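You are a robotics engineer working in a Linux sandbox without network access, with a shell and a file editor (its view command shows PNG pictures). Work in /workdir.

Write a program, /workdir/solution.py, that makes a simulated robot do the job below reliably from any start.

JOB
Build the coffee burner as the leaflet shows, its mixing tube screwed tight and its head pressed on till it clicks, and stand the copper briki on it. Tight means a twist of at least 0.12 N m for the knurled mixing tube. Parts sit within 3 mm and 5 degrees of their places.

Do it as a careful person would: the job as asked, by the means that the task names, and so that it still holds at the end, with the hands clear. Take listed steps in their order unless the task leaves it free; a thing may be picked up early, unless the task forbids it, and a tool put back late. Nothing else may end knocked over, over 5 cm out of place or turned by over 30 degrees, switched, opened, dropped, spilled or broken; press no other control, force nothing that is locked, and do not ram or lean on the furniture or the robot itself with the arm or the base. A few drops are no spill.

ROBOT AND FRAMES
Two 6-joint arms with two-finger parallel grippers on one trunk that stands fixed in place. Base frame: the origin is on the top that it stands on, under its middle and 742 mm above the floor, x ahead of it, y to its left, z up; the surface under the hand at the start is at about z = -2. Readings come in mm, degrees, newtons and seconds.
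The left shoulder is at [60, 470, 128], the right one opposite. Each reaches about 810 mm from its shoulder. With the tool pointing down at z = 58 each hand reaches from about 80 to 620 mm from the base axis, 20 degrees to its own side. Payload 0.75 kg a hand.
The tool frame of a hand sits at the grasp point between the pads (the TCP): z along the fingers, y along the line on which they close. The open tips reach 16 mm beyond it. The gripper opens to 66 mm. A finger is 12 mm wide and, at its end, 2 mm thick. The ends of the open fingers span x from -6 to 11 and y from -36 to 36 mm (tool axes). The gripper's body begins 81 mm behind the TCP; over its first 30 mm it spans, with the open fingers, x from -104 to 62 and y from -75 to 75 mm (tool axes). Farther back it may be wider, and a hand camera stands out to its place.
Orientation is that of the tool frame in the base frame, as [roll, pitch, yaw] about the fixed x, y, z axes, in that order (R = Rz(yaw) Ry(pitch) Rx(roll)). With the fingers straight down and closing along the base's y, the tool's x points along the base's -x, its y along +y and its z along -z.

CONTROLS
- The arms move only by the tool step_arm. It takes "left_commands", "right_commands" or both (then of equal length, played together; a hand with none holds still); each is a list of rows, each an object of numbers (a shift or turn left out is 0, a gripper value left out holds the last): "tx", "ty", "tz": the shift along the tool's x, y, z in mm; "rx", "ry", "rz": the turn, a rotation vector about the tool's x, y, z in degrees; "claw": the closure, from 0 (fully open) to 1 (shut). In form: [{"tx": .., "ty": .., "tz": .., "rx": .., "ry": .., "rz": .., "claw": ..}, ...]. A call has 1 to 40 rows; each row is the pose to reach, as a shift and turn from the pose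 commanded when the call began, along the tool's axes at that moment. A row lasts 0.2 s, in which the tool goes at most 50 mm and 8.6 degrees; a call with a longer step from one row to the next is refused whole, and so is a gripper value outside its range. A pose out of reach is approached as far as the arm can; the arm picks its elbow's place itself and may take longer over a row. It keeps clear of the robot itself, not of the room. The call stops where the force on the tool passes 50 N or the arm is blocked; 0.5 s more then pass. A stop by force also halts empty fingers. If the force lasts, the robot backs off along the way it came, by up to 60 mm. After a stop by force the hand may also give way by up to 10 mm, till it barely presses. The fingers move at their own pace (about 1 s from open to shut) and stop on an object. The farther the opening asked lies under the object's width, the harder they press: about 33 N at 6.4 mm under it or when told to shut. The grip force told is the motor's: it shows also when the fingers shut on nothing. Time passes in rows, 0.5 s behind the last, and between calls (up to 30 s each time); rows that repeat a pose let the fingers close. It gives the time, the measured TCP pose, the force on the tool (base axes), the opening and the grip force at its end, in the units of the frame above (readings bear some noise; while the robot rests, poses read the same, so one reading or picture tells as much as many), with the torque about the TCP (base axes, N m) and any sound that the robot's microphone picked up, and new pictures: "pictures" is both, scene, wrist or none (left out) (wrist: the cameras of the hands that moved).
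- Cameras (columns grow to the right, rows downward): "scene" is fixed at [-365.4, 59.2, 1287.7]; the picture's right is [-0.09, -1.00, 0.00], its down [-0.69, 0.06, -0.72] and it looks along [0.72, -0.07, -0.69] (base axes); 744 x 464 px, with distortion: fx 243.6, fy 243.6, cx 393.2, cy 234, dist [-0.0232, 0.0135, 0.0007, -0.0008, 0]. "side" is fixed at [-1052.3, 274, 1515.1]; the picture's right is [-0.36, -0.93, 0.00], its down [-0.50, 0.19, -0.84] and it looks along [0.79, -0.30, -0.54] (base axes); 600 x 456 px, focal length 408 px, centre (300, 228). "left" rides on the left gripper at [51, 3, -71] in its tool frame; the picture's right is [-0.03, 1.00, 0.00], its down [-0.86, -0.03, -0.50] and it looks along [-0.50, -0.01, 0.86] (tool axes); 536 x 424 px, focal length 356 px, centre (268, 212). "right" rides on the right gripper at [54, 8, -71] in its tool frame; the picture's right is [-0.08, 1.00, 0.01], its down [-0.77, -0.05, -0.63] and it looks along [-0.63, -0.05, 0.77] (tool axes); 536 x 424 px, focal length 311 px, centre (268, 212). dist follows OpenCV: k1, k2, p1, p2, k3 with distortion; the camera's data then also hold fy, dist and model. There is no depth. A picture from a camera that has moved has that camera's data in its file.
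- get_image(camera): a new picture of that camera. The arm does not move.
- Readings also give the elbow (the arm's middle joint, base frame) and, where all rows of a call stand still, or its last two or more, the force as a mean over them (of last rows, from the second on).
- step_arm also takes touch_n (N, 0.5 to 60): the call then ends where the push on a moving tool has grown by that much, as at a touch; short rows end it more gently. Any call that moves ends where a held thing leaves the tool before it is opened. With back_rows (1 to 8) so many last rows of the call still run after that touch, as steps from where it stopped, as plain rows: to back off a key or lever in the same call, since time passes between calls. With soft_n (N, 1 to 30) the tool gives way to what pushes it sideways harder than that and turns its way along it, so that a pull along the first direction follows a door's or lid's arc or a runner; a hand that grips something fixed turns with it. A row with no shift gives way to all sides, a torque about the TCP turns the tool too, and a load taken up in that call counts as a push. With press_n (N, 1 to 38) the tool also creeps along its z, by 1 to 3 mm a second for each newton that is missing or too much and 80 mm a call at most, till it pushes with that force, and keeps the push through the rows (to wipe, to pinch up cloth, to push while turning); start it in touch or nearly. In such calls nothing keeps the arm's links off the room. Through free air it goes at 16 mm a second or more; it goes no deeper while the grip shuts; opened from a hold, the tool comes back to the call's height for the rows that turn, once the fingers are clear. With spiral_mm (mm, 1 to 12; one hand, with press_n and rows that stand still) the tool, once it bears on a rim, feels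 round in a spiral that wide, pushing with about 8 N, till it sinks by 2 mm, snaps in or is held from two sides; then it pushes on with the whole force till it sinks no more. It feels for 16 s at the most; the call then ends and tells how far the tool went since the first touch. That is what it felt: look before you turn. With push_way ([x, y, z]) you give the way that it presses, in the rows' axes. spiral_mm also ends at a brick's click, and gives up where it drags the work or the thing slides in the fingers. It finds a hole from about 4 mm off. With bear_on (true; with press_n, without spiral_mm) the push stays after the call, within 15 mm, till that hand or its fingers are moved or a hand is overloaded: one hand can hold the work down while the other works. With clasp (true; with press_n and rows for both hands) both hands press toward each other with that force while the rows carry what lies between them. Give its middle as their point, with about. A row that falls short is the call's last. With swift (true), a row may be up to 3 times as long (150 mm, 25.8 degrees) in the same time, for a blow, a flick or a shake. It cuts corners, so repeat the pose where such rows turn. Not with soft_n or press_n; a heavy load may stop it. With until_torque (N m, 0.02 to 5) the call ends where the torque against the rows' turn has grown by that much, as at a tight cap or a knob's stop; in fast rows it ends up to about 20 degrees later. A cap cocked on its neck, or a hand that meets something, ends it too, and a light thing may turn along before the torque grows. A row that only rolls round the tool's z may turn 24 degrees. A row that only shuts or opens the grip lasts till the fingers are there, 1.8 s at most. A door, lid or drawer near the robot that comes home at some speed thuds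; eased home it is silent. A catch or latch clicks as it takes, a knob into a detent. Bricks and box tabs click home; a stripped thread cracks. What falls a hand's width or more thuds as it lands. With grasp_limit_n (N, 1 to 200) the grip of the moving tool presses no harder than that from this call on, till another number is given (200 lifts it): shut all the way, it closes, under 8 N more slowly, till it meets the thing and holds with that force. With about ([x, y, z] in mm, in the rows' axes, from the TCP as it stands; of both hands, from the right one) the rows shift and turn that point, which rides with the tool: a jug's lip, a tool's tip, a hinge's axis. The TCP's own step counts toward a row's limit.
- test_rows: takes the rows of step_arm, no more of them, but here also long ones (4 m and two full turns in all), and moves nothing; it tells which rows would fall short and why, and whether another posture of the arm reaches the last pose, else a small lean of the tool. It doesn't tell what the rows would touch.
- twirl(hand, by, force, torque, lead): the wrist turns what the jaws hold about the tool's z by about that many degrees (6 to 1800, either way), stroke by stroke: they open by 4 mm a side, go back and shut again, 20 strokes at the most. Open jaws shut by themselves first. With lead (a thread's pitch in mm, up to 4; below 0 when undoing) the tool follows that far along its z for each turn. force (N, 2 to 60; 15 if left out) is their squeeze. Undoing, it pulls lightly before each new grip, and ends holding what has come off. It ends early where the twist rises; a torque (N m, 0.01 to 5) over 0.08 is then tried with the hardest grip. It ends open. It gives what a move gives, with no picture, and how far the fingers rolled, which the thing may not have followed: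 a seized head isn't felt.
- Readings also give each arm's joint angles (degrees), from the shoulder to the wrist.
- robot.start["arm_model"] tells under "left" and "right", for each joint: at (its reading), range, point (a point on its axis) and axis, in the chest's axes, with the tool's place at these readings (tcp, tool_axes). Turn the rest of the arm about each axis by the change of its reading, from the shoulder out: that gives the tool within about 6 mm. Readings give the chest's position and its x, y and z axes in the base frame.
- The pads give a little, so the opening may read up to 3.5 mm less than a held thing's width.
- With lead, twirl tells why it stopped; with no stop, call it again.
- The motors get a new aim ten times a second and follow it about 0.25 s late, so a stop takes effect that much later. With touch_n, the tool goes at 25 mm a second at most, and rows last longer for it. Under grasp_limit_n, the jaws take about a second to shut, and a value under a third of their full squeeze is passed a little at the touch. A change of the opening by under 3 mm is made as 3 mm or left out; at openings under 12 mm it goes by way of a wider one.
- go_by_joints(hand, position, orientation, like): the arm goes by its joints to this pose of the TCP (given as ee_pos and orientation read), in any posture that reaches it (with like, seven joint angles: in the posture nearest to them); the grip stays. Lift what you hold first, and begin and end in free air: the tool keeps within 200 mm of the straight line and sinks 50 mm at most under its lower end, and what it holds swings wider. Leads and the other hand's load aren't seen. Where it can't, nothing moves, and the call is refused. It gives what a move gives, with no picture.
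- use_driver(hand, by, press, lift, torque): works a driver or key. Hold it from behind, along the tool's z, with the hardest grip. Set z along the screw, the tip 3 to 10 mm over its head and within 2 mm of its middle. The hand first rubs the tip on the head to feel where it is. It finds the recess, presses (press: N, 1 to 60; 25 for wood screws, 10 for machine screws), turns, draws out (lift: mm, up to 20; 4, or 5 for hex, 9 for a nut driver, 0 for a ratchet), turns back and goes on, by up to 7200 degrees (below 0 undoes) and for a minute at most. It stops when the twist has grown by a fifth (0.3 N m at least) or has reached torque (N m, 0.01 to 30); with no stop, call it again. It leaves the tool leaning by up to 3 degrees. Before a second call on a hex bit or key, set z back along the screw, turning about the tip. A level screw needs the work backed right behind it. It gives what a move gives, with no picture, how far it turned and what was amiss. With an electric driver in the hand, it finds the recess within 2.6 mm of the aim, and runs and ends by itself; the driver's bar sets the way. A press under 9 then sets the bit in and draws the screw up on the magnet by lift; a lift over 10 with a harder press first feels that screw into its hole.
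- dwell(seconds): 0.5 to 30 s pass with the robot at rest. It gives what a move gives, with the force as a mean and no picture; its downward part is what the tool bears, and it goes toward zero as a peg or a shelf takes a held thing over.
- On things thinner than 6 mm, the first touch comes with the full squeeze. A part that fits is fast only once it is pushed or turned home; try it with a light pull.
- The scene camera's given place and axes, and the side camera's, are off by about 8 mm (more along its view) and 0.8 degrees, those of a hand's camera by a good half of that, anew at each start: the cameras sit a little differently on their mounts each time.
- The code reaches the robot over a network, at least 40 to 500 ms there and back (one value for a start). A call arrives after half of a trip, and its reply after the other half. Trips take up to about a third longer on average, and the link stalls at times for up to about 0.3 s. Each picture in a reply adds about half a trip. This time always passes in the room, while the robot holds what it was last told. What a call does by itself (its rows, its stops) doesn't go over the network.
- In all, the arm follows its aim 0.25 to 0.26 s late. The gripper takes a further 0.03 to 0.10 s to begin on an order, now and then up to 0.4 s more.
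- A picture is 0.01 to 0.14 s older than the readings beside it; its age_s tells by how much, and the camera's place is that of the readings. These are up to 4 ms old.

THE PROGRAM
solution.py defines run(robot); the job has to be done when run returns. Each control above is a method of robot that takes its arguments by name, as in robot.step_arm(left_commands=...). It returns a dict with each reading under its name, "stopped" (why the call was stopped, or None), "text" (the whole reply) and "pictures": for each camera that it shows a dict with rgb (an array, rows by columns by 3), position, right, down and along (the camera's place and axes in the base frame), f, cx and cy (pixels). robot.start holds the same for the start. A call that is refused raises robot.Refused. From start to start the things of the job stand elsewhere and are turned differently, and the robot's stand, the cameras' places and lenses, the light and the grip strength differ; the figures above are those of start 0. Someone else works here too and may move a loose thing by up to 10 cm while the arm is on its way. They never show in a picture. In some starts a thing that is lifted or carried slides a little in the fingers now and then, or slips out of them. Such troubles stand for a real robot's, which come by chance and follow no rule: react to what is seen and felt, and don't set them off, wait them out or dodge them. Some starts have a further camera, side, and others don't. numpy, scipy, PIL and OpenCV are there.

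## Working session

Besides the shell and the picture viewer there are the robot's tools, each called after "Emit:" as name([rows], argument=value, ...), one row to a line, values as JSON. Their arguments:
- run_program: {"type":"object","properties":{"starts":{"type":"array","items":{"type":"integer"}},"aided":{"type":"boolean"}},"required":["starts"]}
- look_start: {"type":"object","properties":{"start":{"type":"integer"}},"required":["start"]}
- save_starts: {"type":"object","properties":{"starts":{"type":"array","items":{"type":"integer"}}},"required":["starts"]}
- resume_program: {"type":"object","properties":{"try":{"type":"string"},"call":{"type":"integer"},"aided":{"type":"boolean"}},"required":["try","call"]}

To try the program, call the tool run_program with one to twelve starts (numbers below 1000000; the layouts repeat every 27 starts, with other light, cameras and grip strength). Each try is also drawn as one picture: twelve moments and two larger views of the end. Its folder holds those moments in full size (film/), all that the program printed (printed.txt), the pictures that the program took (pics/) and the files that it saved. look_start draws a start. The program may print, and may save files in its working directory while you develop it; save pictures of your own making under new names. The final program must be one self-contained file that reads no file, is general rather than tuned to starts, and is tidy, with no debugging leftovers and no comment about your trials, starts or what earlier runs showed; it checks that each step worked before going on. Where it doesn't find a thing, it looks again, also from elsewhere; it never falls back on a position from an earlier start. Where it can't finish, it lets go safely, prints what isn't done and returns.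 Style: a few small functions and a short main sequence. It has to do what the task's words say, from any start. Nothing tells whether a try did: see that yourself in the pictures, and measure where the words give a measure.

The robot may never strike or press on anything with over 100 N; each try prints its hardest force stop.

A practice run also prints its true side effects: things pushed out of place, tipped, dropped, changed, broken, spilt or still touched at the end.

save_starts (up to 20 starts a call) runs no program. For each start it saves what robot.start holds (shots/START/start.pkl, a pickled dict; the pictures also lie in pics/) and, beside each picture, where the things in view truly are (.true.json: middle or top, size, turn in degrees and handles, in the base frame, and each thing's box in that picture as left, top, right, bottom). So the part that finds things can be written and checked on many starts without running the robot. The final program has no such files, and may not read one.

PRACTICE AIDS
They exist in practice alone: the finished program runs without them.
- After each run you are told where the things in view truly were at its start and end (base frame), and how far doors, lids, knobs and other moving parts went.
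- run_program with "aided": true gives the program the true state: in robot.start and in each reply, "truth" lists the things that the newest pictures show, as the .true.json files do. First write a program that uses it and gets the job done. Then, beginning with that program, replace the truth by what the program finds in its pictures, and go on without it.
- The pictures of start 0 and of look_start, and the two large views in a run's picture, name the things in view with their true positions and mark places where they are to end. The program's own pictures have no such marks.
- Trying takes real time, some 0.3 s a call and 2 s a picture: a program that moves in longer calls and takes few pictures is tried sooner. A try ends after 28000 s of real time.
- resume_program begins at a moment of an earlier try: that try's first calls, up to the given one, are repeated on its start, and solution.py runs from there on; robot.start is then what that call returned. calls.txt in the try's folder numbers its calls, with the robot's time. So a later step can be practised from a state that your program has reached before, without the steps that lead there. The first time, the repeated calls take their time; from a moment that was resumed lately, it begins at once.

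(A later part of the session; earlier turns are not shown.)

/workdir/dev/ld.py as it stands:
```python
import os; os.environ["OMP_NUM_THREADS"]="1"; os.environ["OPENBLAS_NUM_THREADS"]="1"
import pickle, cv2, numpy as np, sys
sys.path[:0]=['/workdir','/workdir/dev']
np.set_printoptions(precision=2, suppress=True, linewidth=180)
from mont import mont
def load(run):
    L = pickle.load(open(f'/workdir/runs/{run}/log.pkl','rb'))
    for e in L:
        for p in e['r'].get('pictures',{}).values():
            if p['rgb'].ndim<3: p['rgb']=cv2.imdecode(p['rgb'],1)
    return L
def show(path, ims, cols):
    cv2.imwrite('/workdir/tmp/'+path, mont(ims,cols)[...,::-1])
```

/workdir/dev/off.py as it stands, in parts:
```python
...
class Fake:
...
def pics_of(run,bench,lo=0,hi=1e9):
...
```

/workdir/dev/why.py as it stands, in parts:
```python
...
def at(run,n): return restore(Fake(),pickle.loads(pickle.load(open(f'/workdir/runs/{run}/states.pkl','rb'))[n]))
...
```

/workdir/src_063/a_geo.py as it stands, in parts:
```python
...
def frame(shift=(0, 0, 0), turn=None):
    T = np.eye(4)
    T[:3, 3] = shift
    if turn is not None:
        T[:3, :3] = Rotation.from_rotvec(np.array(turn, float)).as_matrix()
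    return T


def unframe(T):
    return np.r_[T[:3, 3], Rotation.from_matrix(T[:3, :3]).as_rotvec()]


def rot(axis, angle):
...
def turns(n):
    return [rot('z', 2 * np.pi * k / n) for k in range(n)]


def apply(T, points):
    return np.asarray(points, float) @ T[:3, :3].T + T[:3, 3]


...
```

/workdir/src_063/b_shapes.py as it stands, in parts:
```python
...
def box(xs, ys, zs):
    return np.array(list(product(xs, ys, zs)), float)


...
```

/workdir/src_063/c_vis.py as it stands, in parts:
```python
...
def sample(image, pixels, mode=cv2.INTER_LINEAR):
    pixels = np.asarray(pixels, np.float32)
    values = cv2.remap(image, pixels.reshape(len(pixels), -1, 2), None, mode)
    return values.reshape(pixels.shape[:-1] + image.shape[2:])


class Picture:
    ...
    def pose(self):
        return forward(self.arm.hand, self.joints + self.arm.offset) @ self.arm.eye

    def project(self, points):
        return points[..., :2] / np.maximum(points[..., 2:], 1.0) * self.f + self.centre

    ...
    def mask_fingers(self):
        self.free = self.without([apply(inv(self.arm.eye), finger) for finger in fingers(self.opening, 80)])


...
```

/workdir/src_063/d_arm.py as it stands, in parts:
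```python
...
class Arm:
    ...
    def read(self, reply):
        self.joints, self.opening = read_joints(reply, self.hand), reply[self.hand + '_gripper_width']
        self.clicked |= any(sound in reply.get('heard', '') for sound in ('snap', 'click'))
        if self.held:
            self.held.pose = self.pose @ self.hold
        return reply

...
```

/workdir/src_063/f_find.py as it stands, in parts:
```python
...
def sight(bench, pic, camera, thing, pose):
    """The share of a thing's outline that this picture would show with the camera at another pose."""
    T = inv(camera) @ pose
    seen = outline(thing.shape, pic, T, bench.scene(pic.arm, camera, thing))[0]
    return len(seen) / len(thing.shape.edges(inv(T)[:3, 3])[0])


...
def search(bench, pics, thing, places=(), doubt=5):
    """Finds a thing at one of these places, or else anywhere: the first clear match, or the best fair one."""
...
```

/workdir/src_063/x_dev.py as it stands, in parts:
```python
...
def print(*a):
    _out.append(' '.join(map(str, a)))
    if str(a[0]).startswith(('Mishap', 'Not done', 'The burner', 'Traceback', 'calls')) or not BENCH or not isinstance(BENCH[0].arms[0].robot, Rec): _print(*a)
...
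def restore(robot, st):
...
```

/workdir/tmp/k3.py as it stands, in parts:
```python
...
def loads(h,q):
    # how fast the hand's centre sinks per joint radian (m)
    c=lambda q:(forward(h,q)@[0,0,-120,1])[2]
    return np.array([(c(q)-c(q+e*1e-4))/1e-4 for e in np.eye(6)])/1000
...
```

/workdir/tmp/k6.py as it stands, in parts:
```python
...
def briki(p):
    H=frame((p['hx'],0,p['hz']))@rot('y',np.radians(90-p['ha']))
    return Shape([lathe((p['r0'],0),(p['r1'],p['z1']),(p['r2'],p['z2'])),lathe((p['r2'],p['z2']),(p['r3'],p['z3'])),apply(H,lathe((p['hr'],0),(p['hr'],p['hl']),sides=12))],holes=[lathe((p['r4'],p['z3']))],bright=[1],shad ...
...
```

View /workdir/tmp/a.png

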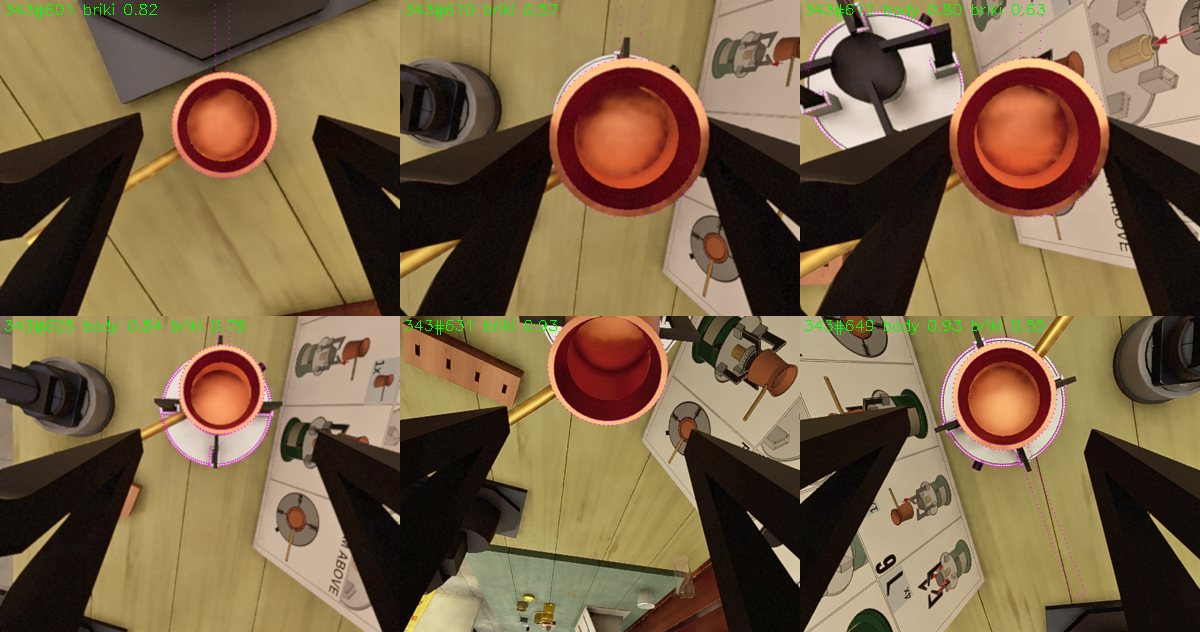

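```bash
cd /workdir; cat dev/why.py; cat tmp/t5.py; cat src/x_dev.py; python dev/tr.py 063_start343 1 651 "copper briki" | cut -c1-140 | awk 'NR%8==1' | head -12
```

```text
import sys; sys.path.insert(0,'/workdir/dev')
from off import *
def at(run,n): return restore(Fake(),pickle.loads(pickle.load(open(f'/workdir/runs/{run}/states.pkl','rb'))[n]))
def why(b,thing,top=8):
    out=[]
    for arm in b.arms:
        for g in grasps(b,thing):
            for turn in turns(24 if thing.kind in ROUND else 1):
                T=thing.pose@turn@g.pose
                if T[2,2]<-0.5 and abs(T[2,1])<0.3:
                    qs=[inverse(arm.hand,T),inverse(arm.hand,up(50)@T)]
                    st=max(map(strain,qs))
                    if st<np.inf:
                        bl=hand_balls(g.gap); gg=MAST.gaps(apply(T,bl[:,:3]))-bl[:,3:]; i,j=np.unravel_index(gg.argmin(),gg.shape)
                        out.append((round(min(b.clearance(arm,q,g.gap,[thing]) for q in qs),1),arm.hand,round(g.width),round(np.degrees(np.arccos(-T[2,2]))),round(T[2,1],2),round(st,1),round(gg.min(),1),bl[i].round().tolist(),j))
    for o in sorted(out)[::-1][:top]: print(*o)
if __name__=='__main__':
    b=at(sys.argv[1],int(sys.argv[2])); print([np.degrees(a.offset).round(1) for a in b.arms],b.body.pose[:3,3]); why(b,getattr(b,sys.argv[3]),14)
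import sys; sys.path.insert(0,'/workdir/dev')
from why import *
import glob,re
from multiprocessing import Pool
def job(run):
    txt=open(f'/workdir/runs/{run}/out.txt').read()
    m=re.findall(r'#(\d+) look body.*\n   knob',txt)
    if not m: return []
    n=int(m[-1]); L={e['n']:e for e in load(run)}; ST=pickle.load(open(f'/workdir/runs/{run}/states.pkl','rb'))
    b=restore(Fake(),pickle.loads(ST[n])); arm=[a for a in b.arms if a.hand in L[n]['r']['pictures']][0]
    pic=Picture(arm,L[n]['r']['pictures'][arm.hand]); pic.mask_fingers(); pic.n=n; out=[]
    for p in (b.cap,*b.rests):
        T=p.pose; N=b.body.pose@rot('z',0.7)@p.seat if p.kind=='rest' else b.head.pose@up(7)
        sc=[b.match(pic,p,X,spread(X,(1.5,1.5,1.5,.02,.02,.02)))[2] for X in (T,N)]
        out.append((run[-3:],p.kind,round(sight(b,pic,pic.pose,p,T),2),round(sc[0],2),round(darkness(pic,p,T),2),round(sc[1],2),round(darkness(pic,p,N),2)))
    return out
runs=[r.split('/')[-1] for r in sorted(glob.glob('/workdir/runs/04[59]_*')+glob.glob('/workdir/runs/05[289]*')+glob.glob('/workdir/runs/060*'))]
with Pool(2) as p: R=sum(p.map(job,runs),[])
for k in('cap','rest'):
    A=np.array([r[2:] for r in R if r[1]==k]); print(k,len(A)); print(np.percentile(A,[0,5,50,95,100],axis=0).T)
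    for r in sorted([r for r in R if r[1]==k],key=lambda r:r[3])[:4]: print(*r)
# ---------------------------------------------------------------- dev harness
import pickle, os, time, traceback
_print, _out = print, []
def print(*a):
    _out.append(' '.join(map(str, a)))
    if str(a[0]).startswith(('Mishap', 'Not done', 'The burner', 'Traceback', 'calls')) or not BENCH or not isinstance(BENCH[0].arms[0].robot, Rec): _print(*a)
np.set_printoptions(precision=2, suppress=True, linewidth=200)


class Rec:
    def __init__(s, robot):
        s.robot, s.start, s.Refused, s.log, s.n, s.fits = robot, robot.start, robot.Refused, [], 0, []
        s.keep('start', {}, robot.start)

    def keep(s, name, kw, r):
        c = {k: v for k, v in r.items() if k != 'pictures'}
        c['pictures'] = {k: dict(p, rgb=cv2.imencode('.png', np.ascontiguousarray(p['rgb']))[1]) for k, p in r.get('pictures', {}).items()}
        s.log.append(dict(name=name, kw=kw, r=c, n=s.n))
        s.last = r

    def __getattr__(s, name):
        if name.startswith('__'): raise AttributeError(name)
        def call(**kw):
            if BENCH: STATES[s.n] = pickle.dumps(state(BENCH[0]))
            r = getattr(s.robot, name)(**kw)
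            s.n += 1
            s.keep(name, kw, r)
            for l in r['text'].split('\n'):
                if l.startswith(('sound', 'heard')): print('   #%d' % s.n, l)
            return r
        return call


def state(bench):
    things = [bench.body, bench.tube, bench.head, bench.cap, bench.briki, bench.rack, *bench.rests, bench.leaflet]
    return dict(size=bench.size, table=bench.table, things=[{k: v for k, v in t.__dict__.items() if k != 'shape'} for t in things],
                arms=[{k: (things.index(v) if k == 'held' and v else v) for k, v in a.__dict__.items() if k != 'robot'} for a in bench.arms])


def restore(robot, st):
    robot.start = dict(robot.start, pictures={h: dict(right=[1, 0, 0], down=[0, 1, 0], along=[0, 0, 1], position=[0, 0, 0]) for h in SIDE})
    bench = Bench(robot)
    bench.size, bench.table, bench.shapes = st['size'], st['table'], make_shapes(st['size'])
    things = [bench.body, bench.tube, bench.head, bench.cap, bench.briki, bench.rack, *bench.rests, bench.leaflet]
    for t, d in zip(things, st['things']):
        t.__dict__.update(d); t.shape = bench.shapes.get(t.kind, t.shape)
    for a, d in zip(bench.arms, st['arms']):
        a.__dict__.update(d); a.held = None if d['held'] is None else things[d['held']]
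    return bench


def mark(bench, name):
    R = bench.arms[0].robot
    print(f'== #{R.n} {name}')


BENCH, STATES = [], {}
_init = Bench.__init__
def init(self, robot):
    _init(self, robot); BENCH[:] = [self]
Bench.__init__ = init
_match = Bench.match
def match(self, pic, thing, guess, cov):
    r = _match(self, pic, thing, guess, cov)
    R = self.arms[0].robot
    R.fits.append(dict(n=pic.n, kind=thing.kind, cam=pic.pose, guess=guess, cov=cov, pose=r[0], score=r[2], size=self.size, opening=pic.opening, eye=pic.arm.eye,
                       others=[(t.kind, t.pose) for t in self.others(thing)]))
    return r
Bench.match = match
_picture = Arm.picture
def picture(self, *a):
    p = _picture(self, *a); p.n = self.robot.n
    return p
Arm.picture = picture


def mishap(bench, attempt):
    R = bench.arms[0].robot
    print('   !! #%d' % R.n, [l for l in R.last['text'].split('\n') if not l.startswith(('left_', 'right_', 'chest', 'time', 'head pan'))], [a.opening for a in bench.arms])
    import sys
    if not isinstance(sys.exc_info()[1], Trouble): print('Traceback', traceback.format_exc()[-500:])
    R.mishaps = R.__dict__.get('mishaps', 0) + 1
    if R.mishaps > MAX_MISHAPS: raise RuntimeError('too many mishaps')


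def report(bench, pics):
    R = bench.arms[0].robot
    tr = {}
    for e in R.log[pics[0].n - R.n - 1:]:
        for t in e['r'].get('truth', []): tr[t['name']] = t
    print('   truth', {k: (t['centre'], t['yaw'], t['tilt']) for k, t in tr.items()})


def from_truth(bench, kinds=None, since=0):
    R = bench.arms[0].robot
    tr = {}
    for e in R.log[since:]:
        for t in e['r'].get('truth', []): tr[t['name']] = t
    s = bench.size
    for name, thing in (('burner body', bench.body), ('knurled mixing tube', bench.tube), ('burner head', bench.head), ('flame cap', bench.cap), ('copper briki', bench.briki), ('pot rest rack', bench.rack), ('leaflet', bench.leaflet)):
        if name not in tr or (kinds and thing.kind not in kinds): continue
        t = tr[name]
        T = frame((*t['centre'][:2], bench.table)) @ rot('z', np.radians(t['yaw']))
        if thing.kind == 'tube' and t['tilt'] > 45: T = T @ frame((-20 * s, 0, 11 * s)) @ rot('y', np.pi / 2)
        if thing.kind == 'briki': T = T @ frame((-40 * s, 0, 0))
        if thing.kind == 'leaflet': T = T @ rot('z', np.pi / 2) @ frame((-t['size'][1] / 2, 0, 0))
        thing.pose = T
        if thing.kind == 'rack':
            for k, r in enumerate(bench.rests): r.pose = T @ frame(s * np.array([0, 36 * (k - 1.5), 5]))


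_rows = Arm.rows
def rows(self, aims, claw=None):
    """practice only: lets a carried thing fall, to exercise the recovery"""
    t = self.held
    if t and INJECT.get(t.kind, 0) > t.__dict__.setdefault('drops', np.random.default_rng(int(abs(t.pose[0, 3]) * 1e6)).random()) and claw is None:
        rng = BENCH[0].__dict__.setdefault('r2', np.random.default_rng(int(abs(BENCH[0].size) * 1e9)))
        far = t.__dict__.setdefault('far', rng.uniform(22, 42) if rng.random() < 0.45 else rng.uniform(50, 190))
        d = [apart(forward(self.hand, a + self.offset + sag(self.q)) @ self.hold, t.taken_from) for a in aims]
        if max(d) > far:
            k = int(np.argmax(np.array(d) > far)); t.drops = t.__dict__.get('drops', 0) + 1; del t.far
            kick = inverse(self.hand, forward(self.hand, aims[k]) @ frame((rng.choice([-8, 8]), 0, 0), (0, rng.uniform(-0.12, 0.12), 0)))
            _rows(self, list(aims[:k + 1]) + [kick]); self.held = None
            _rows(self, [kick] * 2, 1 - self.gap / OPEN); r = _rows(self, [kick] * 3, 1)
            print('   #%d INJECTED' % self.robot.n, t.kind, round(far))
            t.lost = True
            raise Trouble('practice drop')
    return _rows(self, aims, claw)
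Arm.rows = rows


def run(robot):
    R = Rec(robot)
    t0 = time.process_time()
    try:
        if RESUME:
            R.n, st = pickle.load(open(RESUME, 'rb')) if isinstance(RESUME, str) else (RESUME[1], pickle.loads(pickle.load(open(f'/workdir/runs/{RESUME[0]}/states.pkl', 'rb'))[RESUME[1]]))
            experiment(restore(R, st))
        else:
            job(R)
    except Exception:
        print('Traceback', traceback.format_exc()[-500:])
    finally:
        print('calls', R.n, 'cpu', round(time.process_time() - t0))
        open('out.txt', 'w').write('\n'.join(_out))
        STATES[R.n] = pickle.dumps(state(BENCH[0])); pickle.dump(STATES, open('states.pkl', 'wb'))
        pickle.dump(R.log, open('log.pkl', 'wb')); pickle.dump(R.fits, open('fits.pkl', 'wb'))


1 step 55.4 [349.6, 41.0, 232.9] [-2.6, 4.4, -2.1] -0.01 65.9 [([145.0, -317.0, 35.0], 9.0, 0)]
9 step -15.5 [82.6, 310.9, 320.1] [0.6, 2.6, -4.0] 0.07 65.9 [([145.0, -317.0, 35.0], 9.0, 0)]
17 step 14.1 [243.1, 183.7, 282.5] [1.9, -3.5, 0.6] -0.08 65.9 [([145.0, -317.0, 35.0], 9.0, 0)]
25 step 13.9 [177.1, -361.0, 320.5] [2.6, 0.8, 3.4] -0.02 65.9 [([145.0, -317.0, 35.0], 9.0, 0)]
33 step -6.2 [113.2, -132.7, 280.2] [-1.1, -5.8, -4.2] -0.05 65.9 [([145.0, -317.0, 35.0], 9.0, 0)]
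41 step -63.6 [199.0, 46.1, 160.4] [3.7, 11.5, 2.2] -0.05 65.9 [([145.0, -317.0, 35.0], 9.0, 0)]
49 get_ 0 None None 0 None [([145.0, -317.0, 35.0], 9.0, 0)]
57 step 151.1 [170.6, -1.1, 225.1] [-1.9, 11.1, -5.9] -0.11 65.9 [([145.0, -317.0, 35.0], 9.0, 0)]
65 step 27.2 [189.7, 68.8, 202.6] [-3.7, 6.9, -3.2] 0.07 65.9 [([145.0, -317.0, 35.0], 9.0, 0)]
73 step -146.3 [206.7, 25.8, 187.7] [3.2, 7.6, 0.9] -0.04 65.9 [([145.0, -317.0, 35.0], 9.0, 0)]
81 step 3.3 [269.9, -421.7, 312.5] [3.9, 2.1, 3.0] -0.06 65.9 [([145.0, -317.0, 35.0], 9.0, 0)]
89 step 17.9 [171.3, 62.1, 185.3] [1.0, -6.0, 1.2] 0.13 65.9 [([145.0, -317.0, 35.0], 9.0, 0)]
```

```bash
cd /workdir; cat src/g_plan.py; cat dev/sub.py; nproc; df -h /workdir | tail -1; ls runs | wc -l
```

```text
# ---------------------------------------------------------------- choosing the next move

Grasp = namedtuple('Grasp', 'pose width gap cost')  # pose: the tool in the part's frame; gap: the opening before
Move = namedtuple('Move', 'cost arm grasp start goal seat')  # seat: the goal in the body's frame, or None

BRUSH = -5  # how far a hand that has to put something down may be in the way of its neighbours
ROUND = ('tube', 'head', 'cap')
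LEANS = [0, 12, -12, 25, -25, 41, -41, 49, -49]
STEEP = [70, -70, 90, -90, 110, -110, 130, -130]
# The ways to take each part, at size 1: the width between the pads, the point between them, how far the finger
# tips reach past that point, the sides to take it from, the leans about the closing line, the play and a cost.
GRIPS = dict(
    tube=[(22, (0, 0, 20), 7, turns(1), LEANS + STEEP, 14, 0),
          (22, (0, 0, 20), 5, turns(1), LEANS, 10, 2),
          (40, (0, 0, 20), 7, [rot('x', np.pi / 2), rot('x', -np.pi / 2)], [0], 12, 2)],
    head=[(42.4, (0, 0, 8.5), 4.5, turns(1), LEANS, 14, 0)],
    cap=[(43.6, (0, 0, 10.4), 4.5, turns(1), LEANS, 14, 0)],
    rest=[(42.5, (-14.5, 0, 66), 10, turns(4)[1::2], LEANS, 10, 0),
          (4, (0, 0, 60), 8, turns(2), LEANS, 12, 2.5),
          (4, (0, 0, 60), 3, turns(2), LEANS[5:], 12, 7),
          (14, (0, 0, 42), 5, turns(4)[1::2], LEANS[3:], 12, 5),
          (14, (0, 0, 42), -2.6, turns(4)[1::2], LEANS[5:], 12, 7),
          (14, (0, 0, 42), -0.4, turns(4)[1::2], STEEP, 12, 7)],
    briki=[(52, (0, 0, 61.5), 11, turns(16), LEANS, 18, 0),
           (53, (0, 0, 24), 7, [rot('z', angle) for angle in (1.78, 1.36, -1.36, -1.78)], LEANS[5:], 18, 4)])


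def grasps(bench, thing):
    for width, point, past, sides, leans, play, cost in GRIPS[thing.kind]:
        gap = min(OPEN, width * bench.size + play)
        balls = hand_balls(gap)
        for side, lean in product(sides, np.radians(leans)):
            pose = frame(bench.size * np.array(point)) @ side @ rot('y', np.pi + lean) @ frame(past * UP - TIP)
            if (thing.shape.gaps(apply(pose, balls[:, :3])).min(1) - balls[:, 3]).min() > 2:
                yield Grasp(pose, width * bench.size, gap, cost)


def present_grasp(arm):
    return Grasp(inv(arm.hold), arm.opening, arm.gap, 0)


def tip_height(thing, pose, tool, opening):
    """How far the finger tips stay above what a thing at this pose rests on."""
    return apply(tool, np.vstack(fingers(opening)))[:, 2].min() - apply(pose, thing.shape.corners)[:, 2].min()


def stance(bench, arm, grasp, thing, pose):
    """The cost of bringing a grasp down on a thing at this pose, and the pose, turned to suit if the thing is round."""
    options = []
    for turn in turns(24 if thing.kind in ROUND else 1):
        T = pose @ turn @ grasp.pose
        if T[2, 2] < -0.62 and tip_height(thing, pose @ turn, T, grasp.gap) > -1:
            qs = [inverse(arm.hand, T), inverse(arm.hand, up(50) @ T)]
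            options.append((max(map(strain, qs)) + 2 * np.arccos(min(1, -T[2, 2])) ** 2, pose @ turn, qs))
    best = np.inf, pose
    for cost, pose, qs in sorted(options, key=lambda option: option[0]):
        if cost + 0.3 < best[0]:
            gap = min(bench.room(arm, q, thing, grasp.gap) for q in qs)
            if gap > (BRUSH if arm.held else 0.5):
                best = min(best, (cost + (3 / gap if gap > 1 else 5 - 2 * gap), pose), key=lambda option: option[0])
    return best[0] + grasp.cost / 2, best[1]


def free_spots(bench, thing):
    """Clear places on the table between the arms."""
    spots = box(np.arange(50, 301, 50), np.arange(-300, 301, 50), [bench.table])
    room = np.min([bench.gaps(spots + height * UP, thing) for height in (5, 70)], 0)
    return [frame(spot) for spot in spots[room > 50]]


def free_sockets(bench):
    seats = [turn @ frame(bench.size * np.array([50, 0, 89.7])) for turn in turns(4)]
    return [seat for seat in seats if all(rest.seat is None or apart(rest.seat, seat) > 10 for rest in bench.rests)]


def sockets_for(bench, thing):
    return [(bench.body.pose @ seat, seat) for seat in free_sockets(bench) if thing.kind == 'rest']


def table_places(bench, thing):
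    ways = dict(tube=turns(1) + ON_SIDE[::3], briki=turns(4), rest=ON_FACE[::7]).get(thing.kind, turns(1))
    places = [(spot @ resting(thing, way), None) for spot in free_spots(bench, thing) for way in ways]
    return places[::3] if thing.kind == 'rest' else places


def next_move(bench, thing, seat):
    """The first move of the easiest way to bring a thing to its seat, by two stopovers at most."""
    keys = [(arm, present_grasp(arm)) for arm in bench.arms if arm.held]
    holding = bool(keys)
    keys += product(bench.arms, grasps(bench, thing))

    def weigh(pose):
        costs, poses = zip(*[stance(bench, arm, grasp, thing, pose) for arm, grasp in keys])
        return np.array(costs), poses

    first, starts = (np.where(np.arange(len(keys)), np.inf, 0), [thing.pose]) if holding else weigh(thing.pose)
    first = first + [sum(3 for hand, T in thing.misses if hand == a.hand and norm(T - g.pose) < 3) for a, g in keys]
    places, tables, sockets = [], [], sockets_for(bench, thing)
    for more, enough in (([(bench.body.pose @ seat, seat)], 8), (sockets, 25), (table_places(bench, thing), 0)):
        places += more
        tables += [weigh(pose) for pose, _ in more]
        costs = np.array([table[0] for table in tables])
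        hops = (costs[:, None] + costs).min(2) + 3
        total = first + costs + np.r_[0, np.minimum(hops[0], (hops + hops[0]).min(1))[1:]][:, None]
        if more and total.min() < enough or first.min() == np.inf:
            break
    place, key = np.unravel_index(total.argmin(), total.shape)
    return Move(total.min(), *keys[key], starts[key], tables[place][1][key], places[place][1])


def next_rest(bench):
    """The hardest free socket, while the others can still serve as stopovers, and the rest that suits it best."""
    rests, sockets = [rest for rest in bench.rests if rest.seat is None], free_sockets(bench)
    costs = np.array([[next_move(bench, rest, seat).cost for rest in rests] for seat in sockets])
    hardest = np.where(np.isfinite(costs), costs, 0).max(1).argmax()
    return rests[costs[hardest].argmin()], sockets[hardest]


def ways_out(bench, thing):
    """The shifts along the table that best take a thing into the open, each with a cost."""
    points = apply(thing.pose, thing.shape.inner)

    def crowding(shift):
        gaps = [bench.gaps(points + share * shift + UP, thing).min() for share in (0, 0.2, 0.5, 1)]
        outward = norm(((points.mean(0) + shift)[:2] - (210, 0)) / (190, 430))
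        return 3 * outward ** 4 - min(gaps[3], 40) / 5 - 3 * min(*gaps, 0)

    shifts = [length * way[:3, 0] for way in turns(24) for length in (40, 70, 100)]
    return sorted([(crowding(shift), shift) for shift in shifts], key=lambda option: option[0])[:24]


def drag_starts(bench, thing, shift):
    """Random spots for the finger tips, with their strokes: one behind a thing and one, less sure, on its back."""
    points, way, gap = apply(thing.pose, thing.shape.inner), shift / norm(shift), bench.rng.uniform(10, 26)
    middle = points.mean(0)
    line = middle + bench.rng.uniform(-6, 6) * np.cross(UP, way) - np.arange(120, -20, -2)[:, None] * way
    behind = line[(norm((line[:, None] - points)[..., :2], axis=2).min(1) < gap).argmax()]
    column = bench.rng.choice(points[(points - middle) @ way < 0]) + np.arange(70)[:, None] * UP
    top = column[thing.shape.gaps(apply(inv(thing.pose), column)).min(1) < 0][-1]
    return (np.r_[behind[:2], bench.table], shift + gap * way), (top, shift)


def best_drag(bench, thing):
    """The arm, the tool's pose in the thing's frame and the stroke that best bring a thing into the open."""
    def room(arm, tool):
        q = inverse(arm.hand, tool)
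        return bench.room(arm, q, thing, 0) if strain(q) < 3 else 0

    options, balls = [], hand_balls(0)
    for (cost, shift), arm, _ in product(ways_out(bench, thing), bench.arms, range(60)):
        for on_top, (tip, stroke) in enumerate(drag_starts(bench, thing, shift)):
            spin, lean, cant = bench.rng.uniform(-1, 1, 3) * (np.pi, 0.6, 0.35)
            tool = frame(tip) @ rot('z', spin) @ rot('y', np.pi + lean) @ rot('x', cant) @ frame(-TIP)
            clear = thing.shape.gaps(apply(inv(thing.pose) @ up(5 * on_top) @ tool, balls[:, :3])).min(1) > balls[:, 3]
            if clear.all() and room(arm, tool) > 2:
                gap = min(room(arm, frame(step) @ tool) for step in (45 * UP, stroke / 3, stroke / 1.5, stroke))
                if gap > 2:
                    fault = cost + 9 * on_top + 20 / gap + abs(lean) + bench.rng.normal()
                    options.append((fault, arm, inv(thing.pose) @ tool, stroke))
    if not options:
        raise Trouble(f'the {thing.kind} is out of reach')
    return min(options, key=lambda option: option[0])[1:]


def roll_range(bench, arm):
    """The longest free run of the last joint's angles with the hand upright on the tube."""
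    q, runs = inverse(arm.hand, bench.body.pose @ up(116 * bench.size) @ rot('y', np.pi)), [[]]
    for q[5] in np.radians(np.arange(-150, 151, 10)):
        above = inverse(arm.hand, up(45) @ forward(arm.hand, q))
        if all(strain(p) < np.inf and bench.clearance(arm, p, 36, [bench.tube, bench.head]) > 4 for p in (q, above)):
            runs[-1].append(q[5])
        else:
            runs.append([])
    return max(runs, key=len)


def upright_hand(bench):
    """The arm that works best straight over the burner, and the angles to which its last joint can go there."""
    arm, rolls = max([(arm, roll_range(bench, arm)) for arm in bench.arms],
                     key=lambda option: len(option[1]) - norm(shoulder(option[0].hand) - bench.body.pose[:3, 3]) / 30)
    if len(rolls) < 6:
        raise Trouble('no hand has room over the burner')
    return arm, rolls


def sub(path, a, b, n=1):
    path = path if '/' in path else __import__('glob').glob(f'/workdir/src/{path}_*.py')[0]
    s=open(path).read(); assert a in s, (path,a); open(path,'w').write(s.replace(a,b) if n==0 else s.replace(a,b,n))

def between(f,a,b,new):
    import glob; p=glob.glob(f'/workdir/src/{f}_*.py')[0]; s=open(p).read(); i=s.index(a); j=s.index(b,i) if b else len(s); open(p,'w').write(s[:i]+new+s[j:])
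2
/dev/vda        252G   15G   67G  18% /
196
```

```bash
cd /workdir; cat dev/off.py; cat > tmp/t6.py <<'E'
import sys; sys.path.insert(0,'/workdir/dev')
from why import *
run='063_start343'
b=at(run,96); print('believed yaw',np.degrees(unframe(b.briki.pose)[5]), b.briki.pose[:3,3])
F=pickle.load(open(f'/workdir/runs/{run}/fits.pkl','rb'))
for f in F:
    if f['kind']=='briki' and f['n']<96 and f['score']>0.6: print(f['n'],round(np.degrees(unframe(f['pose'])[5])),round(f['score'],2),end=' | ')
E
python tmp/t6.py
```

```text
import sys; sys.path.insert(0,'/workdir/dev')
from ld import *
from solution import *
import solution as S
from builtins import print
class Fake:
    Refused=RuntimeError
    def __init__(s): s.start=pickle.load(open('/workdir/shots/0/start.pkl','rb')); s.fits=[]; s.n=0
def ck(run,n): return restore(Fake(),pickle.load(open(f'/workdir/runs/{run}/ck_{n}.pkl','rb'))[1])
def pics_of(run,bench,lo=0,hi=1e9):
    L=load(run); out=[]
    for i,e in enumerate(L):
        if 'left_ee_pos' in e['r']:
            for a in bench.arms: a.held=None; a.read(e['r'])
        for a in bench.arms:
            n=e.get('n',i)
            if i and a.hand in e['r']['pictures'] and lo<=n<=hi:
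                p=Picture(a,e['r']['pictures'][a.hand]); p.mask_fingers(); p.n=n; p.tag=e.get('tag'); p.truth=e['r'].get('truth'); out.append(p)
    return out
def fresh(run):
    f=Fake(); f.start=load(run)[0]['r']; return Bench(f)
import os
if not os.environ.get('V'): S.print=lambda *a:None
believed yaw -112.41276011503204 [ 104.32 -319.88  -10.09]
28 -73 0.71 | 26 -74 0.68 | 28 -47 0.63 | 26 -41 0.64 | 28 -149 0.67 | 26 -154 0.86 | 28 -15 0.63 | 26 -31 0.63 | 28 -130 0.74 | 26 -136 0.85 | 28 -111 0.78 | 26 -113 0.84 | 28 -100 0.77 | 26 -98 0.8 | 28 -179 0.62 | 26 179 0.83 | 28 159 0.62 | 26 157 0.78 | 28 9 0.85 | 26 9 0.81 | 28 76 0.64 | 26 62 0.66 | 28 128 0.63 | 26 137 0.66 | 28 49 0.62 | 26 48 0.63 | 28 111 0.68 | 26 105 0.69 | 28 9 0.84 | 26 9 0.82 | 28 81 0.64 | 26 100 0.68 | 28 9 0.84 | 26 9 0.81 | 16 9 0.83 | 30 5 0.85 | 24 9 0.78 | 28 9 0.84 | 26 9 0.81 | 16 9 0.83 | 30 5 0.85 | 24 9 0.78 | 28 -116 0.78 | 26 -112 0.84 | 16 -110 0.77 | 30 -114 0.85 | 24 -112 0.89 | 28 -134 0.73 | 26 -136 0.85 | 16 -138 0.67 | 30 -129 0.75 | 24 -136 0.88 | 28 -101 0.78 | 26 -102 0.82 | 16 -97 0.78 | 30 -97 0.86 | 24 -98 0.89 | 
```

```bash
cd /workdir; cat > tmp/t7.py <<'E'
import sys; sys.path.insert(0,'/workdir/dev')
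from why import *
import glob,re
from multiprocessing import Pool
def job(run):
    try:
        txt=open(f'/workdir/runs/{run}/out.txt').read()
        ST=pickle.load(open(f'/workdir/runs/{run}/states.pkl','rb')); F=pickle.load(open(f'/workdir/runs/{run}/fits.pkl','rb'))
    except Exception as e: return []
    ns=[int(n) for n,s in re.findall(r'#(\d+) look briki ([\d.]+)',txt) if float(s)>0.45]
    if not ns: return []
    L={e['n']:e for e in load(run)}; out=[]
    for n in ns:
        f=[f for f in F if f['n']==n and f['kind']=='briki'][-1]
        hand,p=[(h,p) for h,p in L[n]['r']['pictures'].items()][0]
        seat=bool(re.search(rf'#{n} look briki.*\n   seat',txt))
        out.append(dict(run=run,n=n,f={k:f[k] for k in('cam','guess','pose','score','size','opening','eye')},png=cv2.imencode('.png',np.ascontiguousarray(p['rgb']))[1],p={k:p[k] for k in('f','cx','cy')},kind='seat' if seat else 'pick'))
    m=re.search(r'== #(\d+)',txt)
    if 'search briki' in txt and m and int(m[1]) in ST and 0 in L:
        b=restore(Fake(),pickle.loads(ST[int(m[1])]))
        for pic in pics_of(run,b,1,34):
            if sight(b,pic,pic.pose,b.briki,b.briki.pose)>0.05:
                out.append(dict(run=run,n=pic.n,f=dict(cam=pic.pose,guess=b.briki.pose,pose=b.briki.pose,score=0,size=b.size,opening=pic.opening,eye=pic.arm.eye),png=cv2.imencode('.png',pic.rgb)[1],p=dict(f=pic.f,cx=pic.centre[0]+.5,cy=pic.centre[1]+.5),kind='survey'))
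    return out
runs=[r.split('/')[-1] for r in sorted(glob.glob('/workdir/runs/0[3-6]*'))]
with Pool(2) as p: R=sum(p.map(job,runs,1),[])
pickle.dump(R,open('/workdir/tmp/briki.pkl','wb')); print(len(R),len({r['run'] for r in R}),[sum(r['kind']==k for r in R) for k in('survey','pick','seat')])
E
time python tmp/t7.py
```

```text
1437 104 [825, 325, 287]
real	2m28.336s
user	4m41.635s
sys	0m5.928s
```

```bash
cd /workdir; cat > tmp/t8.py <<'E'
import sys; sys.path.insert(0,'/workdir/dev')
from why import *
R=pickle.load(open('/workdir/tmp/briki.pkl','rb'))
class A: pass
class P(Picture):
    pose=None
def mk(r):
    a=A(); a.joints=0; a.opening=r['f']['opening']; a.eye=r['f']['eye']
    p=P(a,dict(r['p'],rgb=cv2.imdecode(r['png'],-1))); p.pose=r['f']['cam']; p.mask_fingers(); return p
HANDLE=frame((24.2, 0, 49.8)) @ rot('y', 1.174)
TURNS=np.array(turns(120))
def contrasts(pic,pose,size,side=8):
    pts=size*apply(HANDLE,box([0],(-side,0,side),range(12,90,6)))
    pts=np.array([apply(inv(pic.pose)@pose@t,pts) for t in TURNS])
    px=pic.project(pts)
    c=sample(pic.colour,px).reshape(120,3,-1,3).astype(float); fr=sample(pic.free,px,cv2.INTER_NEAREST).reshape(120,3,-1).all(1)
    return c,fr
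if __name__=='__main__':
    out=[]
    for r in R:
        c,fr=contrasts(mk(r),r['f']['pose'],r['f']['size']); out.append((r['run'],r['n'],r['kind'],c.astype(np.int16),fr))
    pickle.dump(out,open('/workdir/tmp/briki2.pkl','wb'))
E
time python tmp/t8.py
cat > tmp/t9.py <<'E'
import pickle,numpy as np,sys
np.set_printoptions(precision=2,suppress=True,linewidth=200)
O=pickle.load(open('/workdir/tmp/briki2.pkl','rb'))
def sc(c,fr,tint,thr):
    t=c@np.array(tint); return ((t[:,1]-np.maximum(t[:,0],t[:,2])>thr)*fr).sum(1)
for tint in ((.5,.4,-1),(.5,.5,-1),(.2,.8,-1),(.6,.6,-1)):
  for thr in (10,20,30):
    print(tint,thr)
    for kind in('pick','seat','survey'):
        rows={}
        for run,n,k,c,fr in O:
            if k==kind and run!='063_start343':
                key=run if k=='survey' else (run,n); s=sc(c,fr,tint,thr); rows[key]=rows.get(key,0)+np.r_[s,fr[0].sum()]
        A=np.array(list(rows.values())); true=A[:,[0,1,2,118,119]].max(1); wrong=A[:,5:116].max(1); vis=A[:,120]
        print('  ',kind,len(A),'true',np.percentile(true,[0,2,10,50]),'vis',np.percentile(vis,[0,2,10,50]),'t/v',np.percentile((true/np.maximum(vis,1))[vis>=4],[0,1,5,50]),'wrong',np.percentile(wrong,[50,90,99,100]),'lose',(wrong>true).sum())
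E
python tmp/t9.py
```

```text
(0.5, 0.4, -1) 10
   pick 323 true [0. 0. 0. 4.] vis [0. 0. 0. 4.] t/v [0. 0. 0. 1.] wrong [ 2.  5. 13. 13.] lose 86
   seat 285 true [0. 0. 2. 8.] vis [ 0.  0.  2. 10.] t/v [0.29 0.43 0.62 1.  ] wrong [2. 4. 8. 9.] lose 23
   survey 100 true [16.   17.98 26.   51.  ] vis [20.  26.  33.9 70. ] t/v [0.42 0.5  0.53 0.88] wrong [ 6.    9.1  11.01 12.  ] lose 0
(0.5, 0.4, -1) 20
   pick 323 true [0. 0. 0. 3.] vis [0. 0. 0. 4.] t/v [0.  0.  0.  0.9] wrong [ 1.  4. 13. 13.] lose 83
   seat 285 true [0. 0. 2. 7.] vis [ 0.  0.  2. 10.] t/v [0.25 0.4  0.47 1.  ] wrong [2. 3. 5. 7.] lose 14
   survey 100 true [13.   14.98 23.9  46.  ] vis [20.  26.  33.9 70. ] t/v [0.23 0.31 0.44 0.78] wrong [2. 6. 8. 8.] lose 0
(0.5, 0.4, -1) 30
   pick 323 true [0. 0. 0. 3.] vis [0. 0. 0. 4.] t/v [0.  0.  0.  0.8] wrong [ 1.  3. 13. 13.] lose 68
   seat 285 true [0. 0. 2. 6.] vis [ 0.  0.  2. 10.] t/v [0.14 0.27 0.38 0.86] wrong [1. 2. 4. 4.] lose 13
   survey 100 true [11.   11.98 17.9  37.  ] vis [20.  26.  33.9 70. ] t/v [0.11 0.19 0.29 0.62] wrong [1. 4. 7. 7.] lose 0
(0.5, 0.5, -1) 10
   pick 323 true [0. 0. 0. 4.] vis [0. 0. 0. 4.] t/v [0. 0. 0. 1.] wrong [ 2.  4. 13. 13.] lose 85
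   seat 285 true [0. 0. 2. 9.] vis [ 0.  0.  2. 10.] t/v [0.29 0.54 0.67 1.  ] wrong [2.   4.   5.16 8.  ] lose 16
   survey 100 true [16.   17.98 26.9  52.  ] vis [20.  26.  33.9 70. ] t/v [0.46 0.5  0.57 0.89] wrong [ 5.  8. 11. 11.] lose 0
(0.5, 0.5, -1) 20
   pick 323 true [0. 0. 0. 3.] vis [0. 0. 0. 4.] t/v [0. 0. 0. 1.] wrong [ 1.  3. 13. 13.] lose 73
   seat 285 true [0. 0. 2. 7.] vis [ 0.  0.  2. 10.] t/v [0.14 0.38 0.5  1.  ] wrong [1. 3. 4. 7.] lose 14
   survey 100 true [13.   13.98 23.9  46.  ] vis [20.  26.  33.9 70. ] t/v [0.21 0.27 0.44 0.8 ] wrong [2. 5. 8. 8.] lose 0
(0.5, 0.5, -1) 30
   pick 323 true [0. 0. 0. 3.] vis [0. 0. 0. 4.] t/v [0.   0.   0.   0.85] wrong [ 1.  3. 13. 13.] lose 67
   seat 285 true [0. 0. 2. 6.] vis [ 0.  0.  2. 10.] t/v [0.14 0.21 0.33 0.92] wrong [1. 2. 4. 4.] lose 11
   survey 100 true [ 9.  10.  16.9 37.5] vis [20.  26.  33.9 70. ] t/v [0.11 0.18 0.25 0.62] wrong [1. 4. 7. 7.] lose 0
(0.2, 0.8, -1) 10
   pick 323 true [0. 0. 0. 4.] vis [0. 0. 0. 4.] t/v [0. 0. 0. 1.] wrong [ 1.  4. 13. 13.] lose 82
   seat 285 true [0. 0. 2. 9.] vis [ 0.  0.  2. 10.] t/v [0.29 0.51 0.75 1.  ] wrong [2. 3. 5. 8.] lose 17
   survey 100 true [15.   17.98 27.9  52.  ] vis [20.  26.  33.9 70. ] t/v [0.5  0.5  0.56 0.9 ] wrong [ 4.   7.1 11.  11. ] lose 0
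(0.2, 0.8, -1) 20
   pick 323 true [0. 0. 0. 3.] vis [0. 0. 0. 4.] t/v [0. 0. 0. 1.] wrong [ 1.  3. 13. 13.] lose 67
   seat 285 true [0. 0. 2. 7.] vis [ 0.  0.  2. 10.] t/v [0.14 0.23 0.46 1.  ] wrong [1. 2. 4. 6.] lose 13
   survey 100 true [12.   13.98 23.9  47.  ] vis [20.  26.  33.9 70. ] t/v [0.19 0.29 0.42 0.8 ] wrong [1. 4. 8. 8.] lose 0
(0.2, 0.8, -1) 30
   pick 323 true [0. 0. 0. 3.] vis [0. 0. 0. 4.] t/v [0.   0.   0.   0.92] wrong [ 0.  2. 13. 13.] lose 59
   seat 285 true [0. 0. 2. 6.] vis [ 0.  0.  2. 10.] t/v [0.   0.09 0.34 0.92] wrong [0. 2. 3. 3.] lose 9
   survey 100 true [ 6.    8.96 12.9  37.5 ] vis [20.  26.  33.9 70. ] t/v [0.08 0.1  0.17 0.6 ] wrong [0.  3.1 7.  7. ] lose 0
(0.6, 0.6, -1) 10
   pick 323 true [0. 0. 0. 4.] vis [0. 0. 0. 4.] t/v [0. 0. 0. 1.] wrong [ 1.  4. 13. 13.] lose 78
   seat 285 true [0. 0. 2. 9.] vis [ 0.  0.  2. 10.] t/v [0.29 0.59 0.85 1.  ] wrong [1. 3. 5. 8.] lose 15
   survey 100 true [15.   18.96 28.   52.5 ] vis [20.  26.  33.9 70. ] t/v [0.5  0.5  0.57 0.89] wrong [ 3.5  7.1 11.  11. ] lose 0
(0.6, 0.6, -1) 20
   pick 323 true [0. 0. 0. 3.] vis [0. 0. 0. 4.] t/v [0. 0. 0. 1.] wrong [ 1.  3. 13. 13.] lose 69
   seat 285 true [0. 0. 2. 8.] vis [ 0.  0.  2. 10.] t/v [0.14 0.31 0.47 1.  ] wrong [1.   2.   4.16 7.  ] lose 13
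   survey 100 true [11.   15.96 23.9  46.5 ] vis [20.  26.  33.9 70. ] t/v [0.24 0.28 0.4  0.81] wrong [1. 5. 8. 8.] lose 0
(0.6, 0.6, -1) 30
   pick 323 true [0. 0. 0. 3.] vis [0. 0. 0. 4.] t/v [0.   0.   0.   0.92] wrong [ 1.  2. 13. 13.] lose 62
   seat 285 true [0. 0. 2. 6.] vis [ 0.  0.  2. 10.] t/v [0.   0.15 0.31 1.  ] wrong [1. 2. 3. 4.] lose 9
   survey 100 true [ 5.    7.96 11.9  38.  ] vis [20.  26.  33.9 70. ] t/v [0.08 0.1  0.15 0.63] wrong [0. 4. 7. 7.] lose 0
real	0m14.731s
user	0m11.748s
sys	0m2.885s
```

```bash
cd /workdir; cat > tmp/t10.py <<'E'
import pickle,numpy as np,sys
O=pickle.load(open('/workdir/tmp/briki2.pkl','rb'))
def sc(c,fr,tint,thr):
    t=c@np.array(tint); return ((t[:,1]-np.maximum(t[:,0],t[:,2])>thr)*fr).sum(1)
last={}
for run,n,k,c,fr in O:
    s=sc(c,fr,(.6,.6,-1),10)
    if k!='survey' and (s[5:116].max()>=7 or fr[0].sum()>=4 and s[[0,1,2,-1,-2]].max()<0.4*fr[0].sum()): print(run,n,k,'vis',fr[0].sum(),'true',s[[0,1,2,-1,-2]].max(),'wrong',s[5:116].max(),(s[5:116].argmax()+5)*3)
    if k=='seat': last[run]=(fr[0].sum(),s[0])
print({r[:3]+r[-3:]:tuple(map(int,v)) for r,v in last.items() if r>'055'})
E
python tmp/t10.py
```

```text
043_start267 1025 pick vis 9 true 0 wrong 13 231
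043_start267 1075 pick vis 13 true 0 wrong 9 282
043_start267 1129 pick vis 13 true 2 wrong 13 285
043_start267 1180 pick vis 4 true 0 wrong 13 276
043_start267 1232 pick vis 11 true 1 wrong 10 276
043_start267 1283 pick vis 13 true 0 wrong 12 279
043_start267 1337 pick vis 2 true 0 wrong 13 276
043_start267 1390 pick vis 5 true 1 wrong 13 276
043_start267 1441 pick vis 13 true 1 wrong 13 291
043_start267 1492 pick vis 8 true 1 wrong 13 270
043_start267 1543 pick vis 13 true 1 wrong 13 273
043_start269 907 pick vis 10 true 3 wrong 3 255
043_start269 1010 pick vis 4 true 0 wrong 4 51
043_start269 1111 pick vis 13 true 13 wrong 7 60
043_start269 1167 pick vis 13 true 0 wrong 7 324
043_start269 1320 pick vis 13 true 4 wrong 6 93
043_start269 1372 pick vis 13 true 0 wrong 3 321
043_start269 1422 pick vis 13 true 0 wrong 6 45
043_start271 674 pick vis 13 true 4 wrong 9 276
043_start271 733 pick vis 4 true 0 wrong 4 18
043_start271 838 pick vis 5 true 0 wrong 7 42
043_start271 890 pick vis 13 true 9 wrong 7 312
043_start271 943 pick vis 13 true 5 wrong 4 66
043_start271 1048 pick vis 13 true 2 wrong 5 96
043_start271 1157 pick vis 7 true 0 wrong 8 48
044_start271 673 pick vis 7 true 1 wrong 6 93
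049_start284 672 seat vis 7 true 2 wrong 2 15
049_start287 749 pick vis 13 true 4 wrong 1 48
058_start305 590 seat vis 12 true 12 wrong 8 264
063_start343 601 pick vis 5 true 0 wrong 4 123
063_start343 649 seat vis 13 true 1 wrong 3 297
{'058304': (13, 13), '058305': (13, 13), '058306': (13, 13), '058307': (13, 13), '058308': (13, 13), '058309': (13, 13), '058310': (13, 13), '058311': (7, 7), '059312': (10, 10), '059313': (13, 13), '059314': (5, 5), '059315': (2, 2), '059316': (6, 6), '059317': (10, 10), '059318': (13, 13), '059319': (13, 13), '060320': (12, 12), '060321': (13, 10), '060322': (13, 13), '060323': (12, 12), '060324': (13, 13), '060325': (13, 13), '060326': (11, 7), '060327': (13, 13), '061328': (6, 3), '061329': (13, 13), '061330': (13, 11), '061331': (9, 9), '061332': (13, 13), '061333': (13, 13), '061334': (13, 13), '061335': (13, 13), '062334': (13, 13), '063336': (13, 13), '063337': (12, 12), '063338': (13, 13), '063339': (12, 12), '063340': (13, 12), '063341': (4, 4), '063342': (13, 13), '063343': (13, 1)}
```

```bash
cd /workdir; cat > tmp/t11.py <<'E'
import pickle,numpy as np,sys
np.set_printoptions(precision=2,suppress=True,linewidth=200)
O=pickle.load(open('/workdir/tmp/briki2.pkl','rb'))
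def sc(c,fr,tint,thr):
    t=c@np.array(tint); return (((t[:,1]-np.maximum(t[:,0],t[:,2])>thr)-0.35)*fr).sum(1)
for tint in ((.6,.6,-1),(.5,.4,-1)):
  for kind in('pick','seat','survey'):
    rows={}
    for run,n,k,c,fr in O:
        if k==kind and run[:3] not in('043','044'):
            key=run if k=='survey' else (run,n); rows[key]=rows.get(key,0)+sc(c,fr,tint,10)
    d={k:(round(s.max()-s[[0,1,-1]].max(),1),int(s.argmax())*3) for k,s in rows.items()}
    print(kind,len(d),[(k,float(v[0]),v[1]) for k,v in sorted(d.items(),key=lambda kv:-kv[1][0])[:7]])
E
python tmp/t11.py; for r in runs/05[89]* runs/06[013]*; do grep 'seat briki' $r/out.txt | awk '{printf "%s ", $NF=="]"?$(NF-1):$NF}' | tr -d ']'; echo -n '| '; done
```

```text
pick 281 [(('063_start343', 601), 4.4, 123), (('063_start343', 631), 2.6, 117), (('036_start235', 629), 0.6, 234), (('036_start235', 662), 0.6, 243), (('041_start257', 602), 0.6, 30), (('061_start334', 649), 0.6, 45), (('061_start334', 674), 0.6, 42)]
seat 281 [(('063_start343', 649), 4.9, 117), (('049_start284', 672), 4.7, 9), (('063_start343', 625), 3.3, 117), (('049_start284', 696), 3.0, 6), (('041_start251', 774), 1.2, 267), (('042_start259', 1702), 0.6, 6), (('030_start206', 671), 0.0, 0)]
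survey 96 [('063_start343', 39.1, 120), ('030_start206', 0.0, 357), ('030_start208', 0.0, 0), ('030_start210', 0.0, 0), ('030_start212', 0.0, 0), ('035_start224', 0.0, 0), ('035_start225', 0.0, 0)]
pick 281 [(('063_start343', 601), 4.4, 123), (('063_start343', 631), 2.6, 117), (('060_start320', 571), 2.5, 96), (('063_start342', 658), 1.8, 237), (('036_start235', 662), 1.6, 243), (('059_start316', 662), 1.4, 306), (('041_start255', 721), 0.8, 198)]
seat 281 [(('063_start343', 649), 4.9, 117), (('049_start284', 672), 4.0, 9), (('063_start343', 625), 3.3, 117), (('049_start284', 696), 3.0, 6), (('040_start243', 706), 2.8, 282), (('041_start251', 713), 2.4, 264), (('041_start251', 774), 1.2, 267)]
survey 96 [('063_start343', 38.1, 120), ('030_start206', 0.0, 357), ('030_start208', 0.0, 0), ('030_start210', 0.0, 0), ('030_start212', 0.0, 0), ('035_start224', 0.0, 0), ('035_start225', 0.0, 0)]
0.27 | 0.43 0.12 -1.05 | 0.5 -0.43 | -4.18 -0.15 -0.01 0.07 | 0.18 -0.64 | 1. -0.36 -0.44 | 0.11 -4.64 0.11 | -0.26 0.76 | 0.56 0.3 -0.05 -0.58 | -0.26 | 0.69 0.52 | -0.9 | 0.34 -0.45 -0.59 -0.73 | -0.78 | -5.65 0.44 | 0.42 | 0.38 -0.09 0. | -0.22 | 0.61 | 3.09 -0.43 | -0.49 -0.45 -0.11 | 0.35 | 0.81 0.08 | -0.06 | 9.04 -0.02 -0.09 | 1.12 -0.67 | 0.11 | -2.67 | -2.2 | -1.03 0.09 0.07 0.13 | -0.79 -0.3 0.86 -0.11 -0.08 0.24 -0.33 -0.83 -0.31 -0.12 -0.85 0.01 -3.12 0.56 -0.3 -2.15 -3.06 -1.73 -0.08 0.01 -0.29 | 1.9 -0.26 | 0.46 -0.02 | 0.12 0.32 | -0.1 -0.9 | 0.18 | -0.18 0.09 -0.01 | 0.07 0.15 -4.06 -0.19 | -0.04 -0.01 0.2 2.68 | -1.28 -0.04 | 
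```

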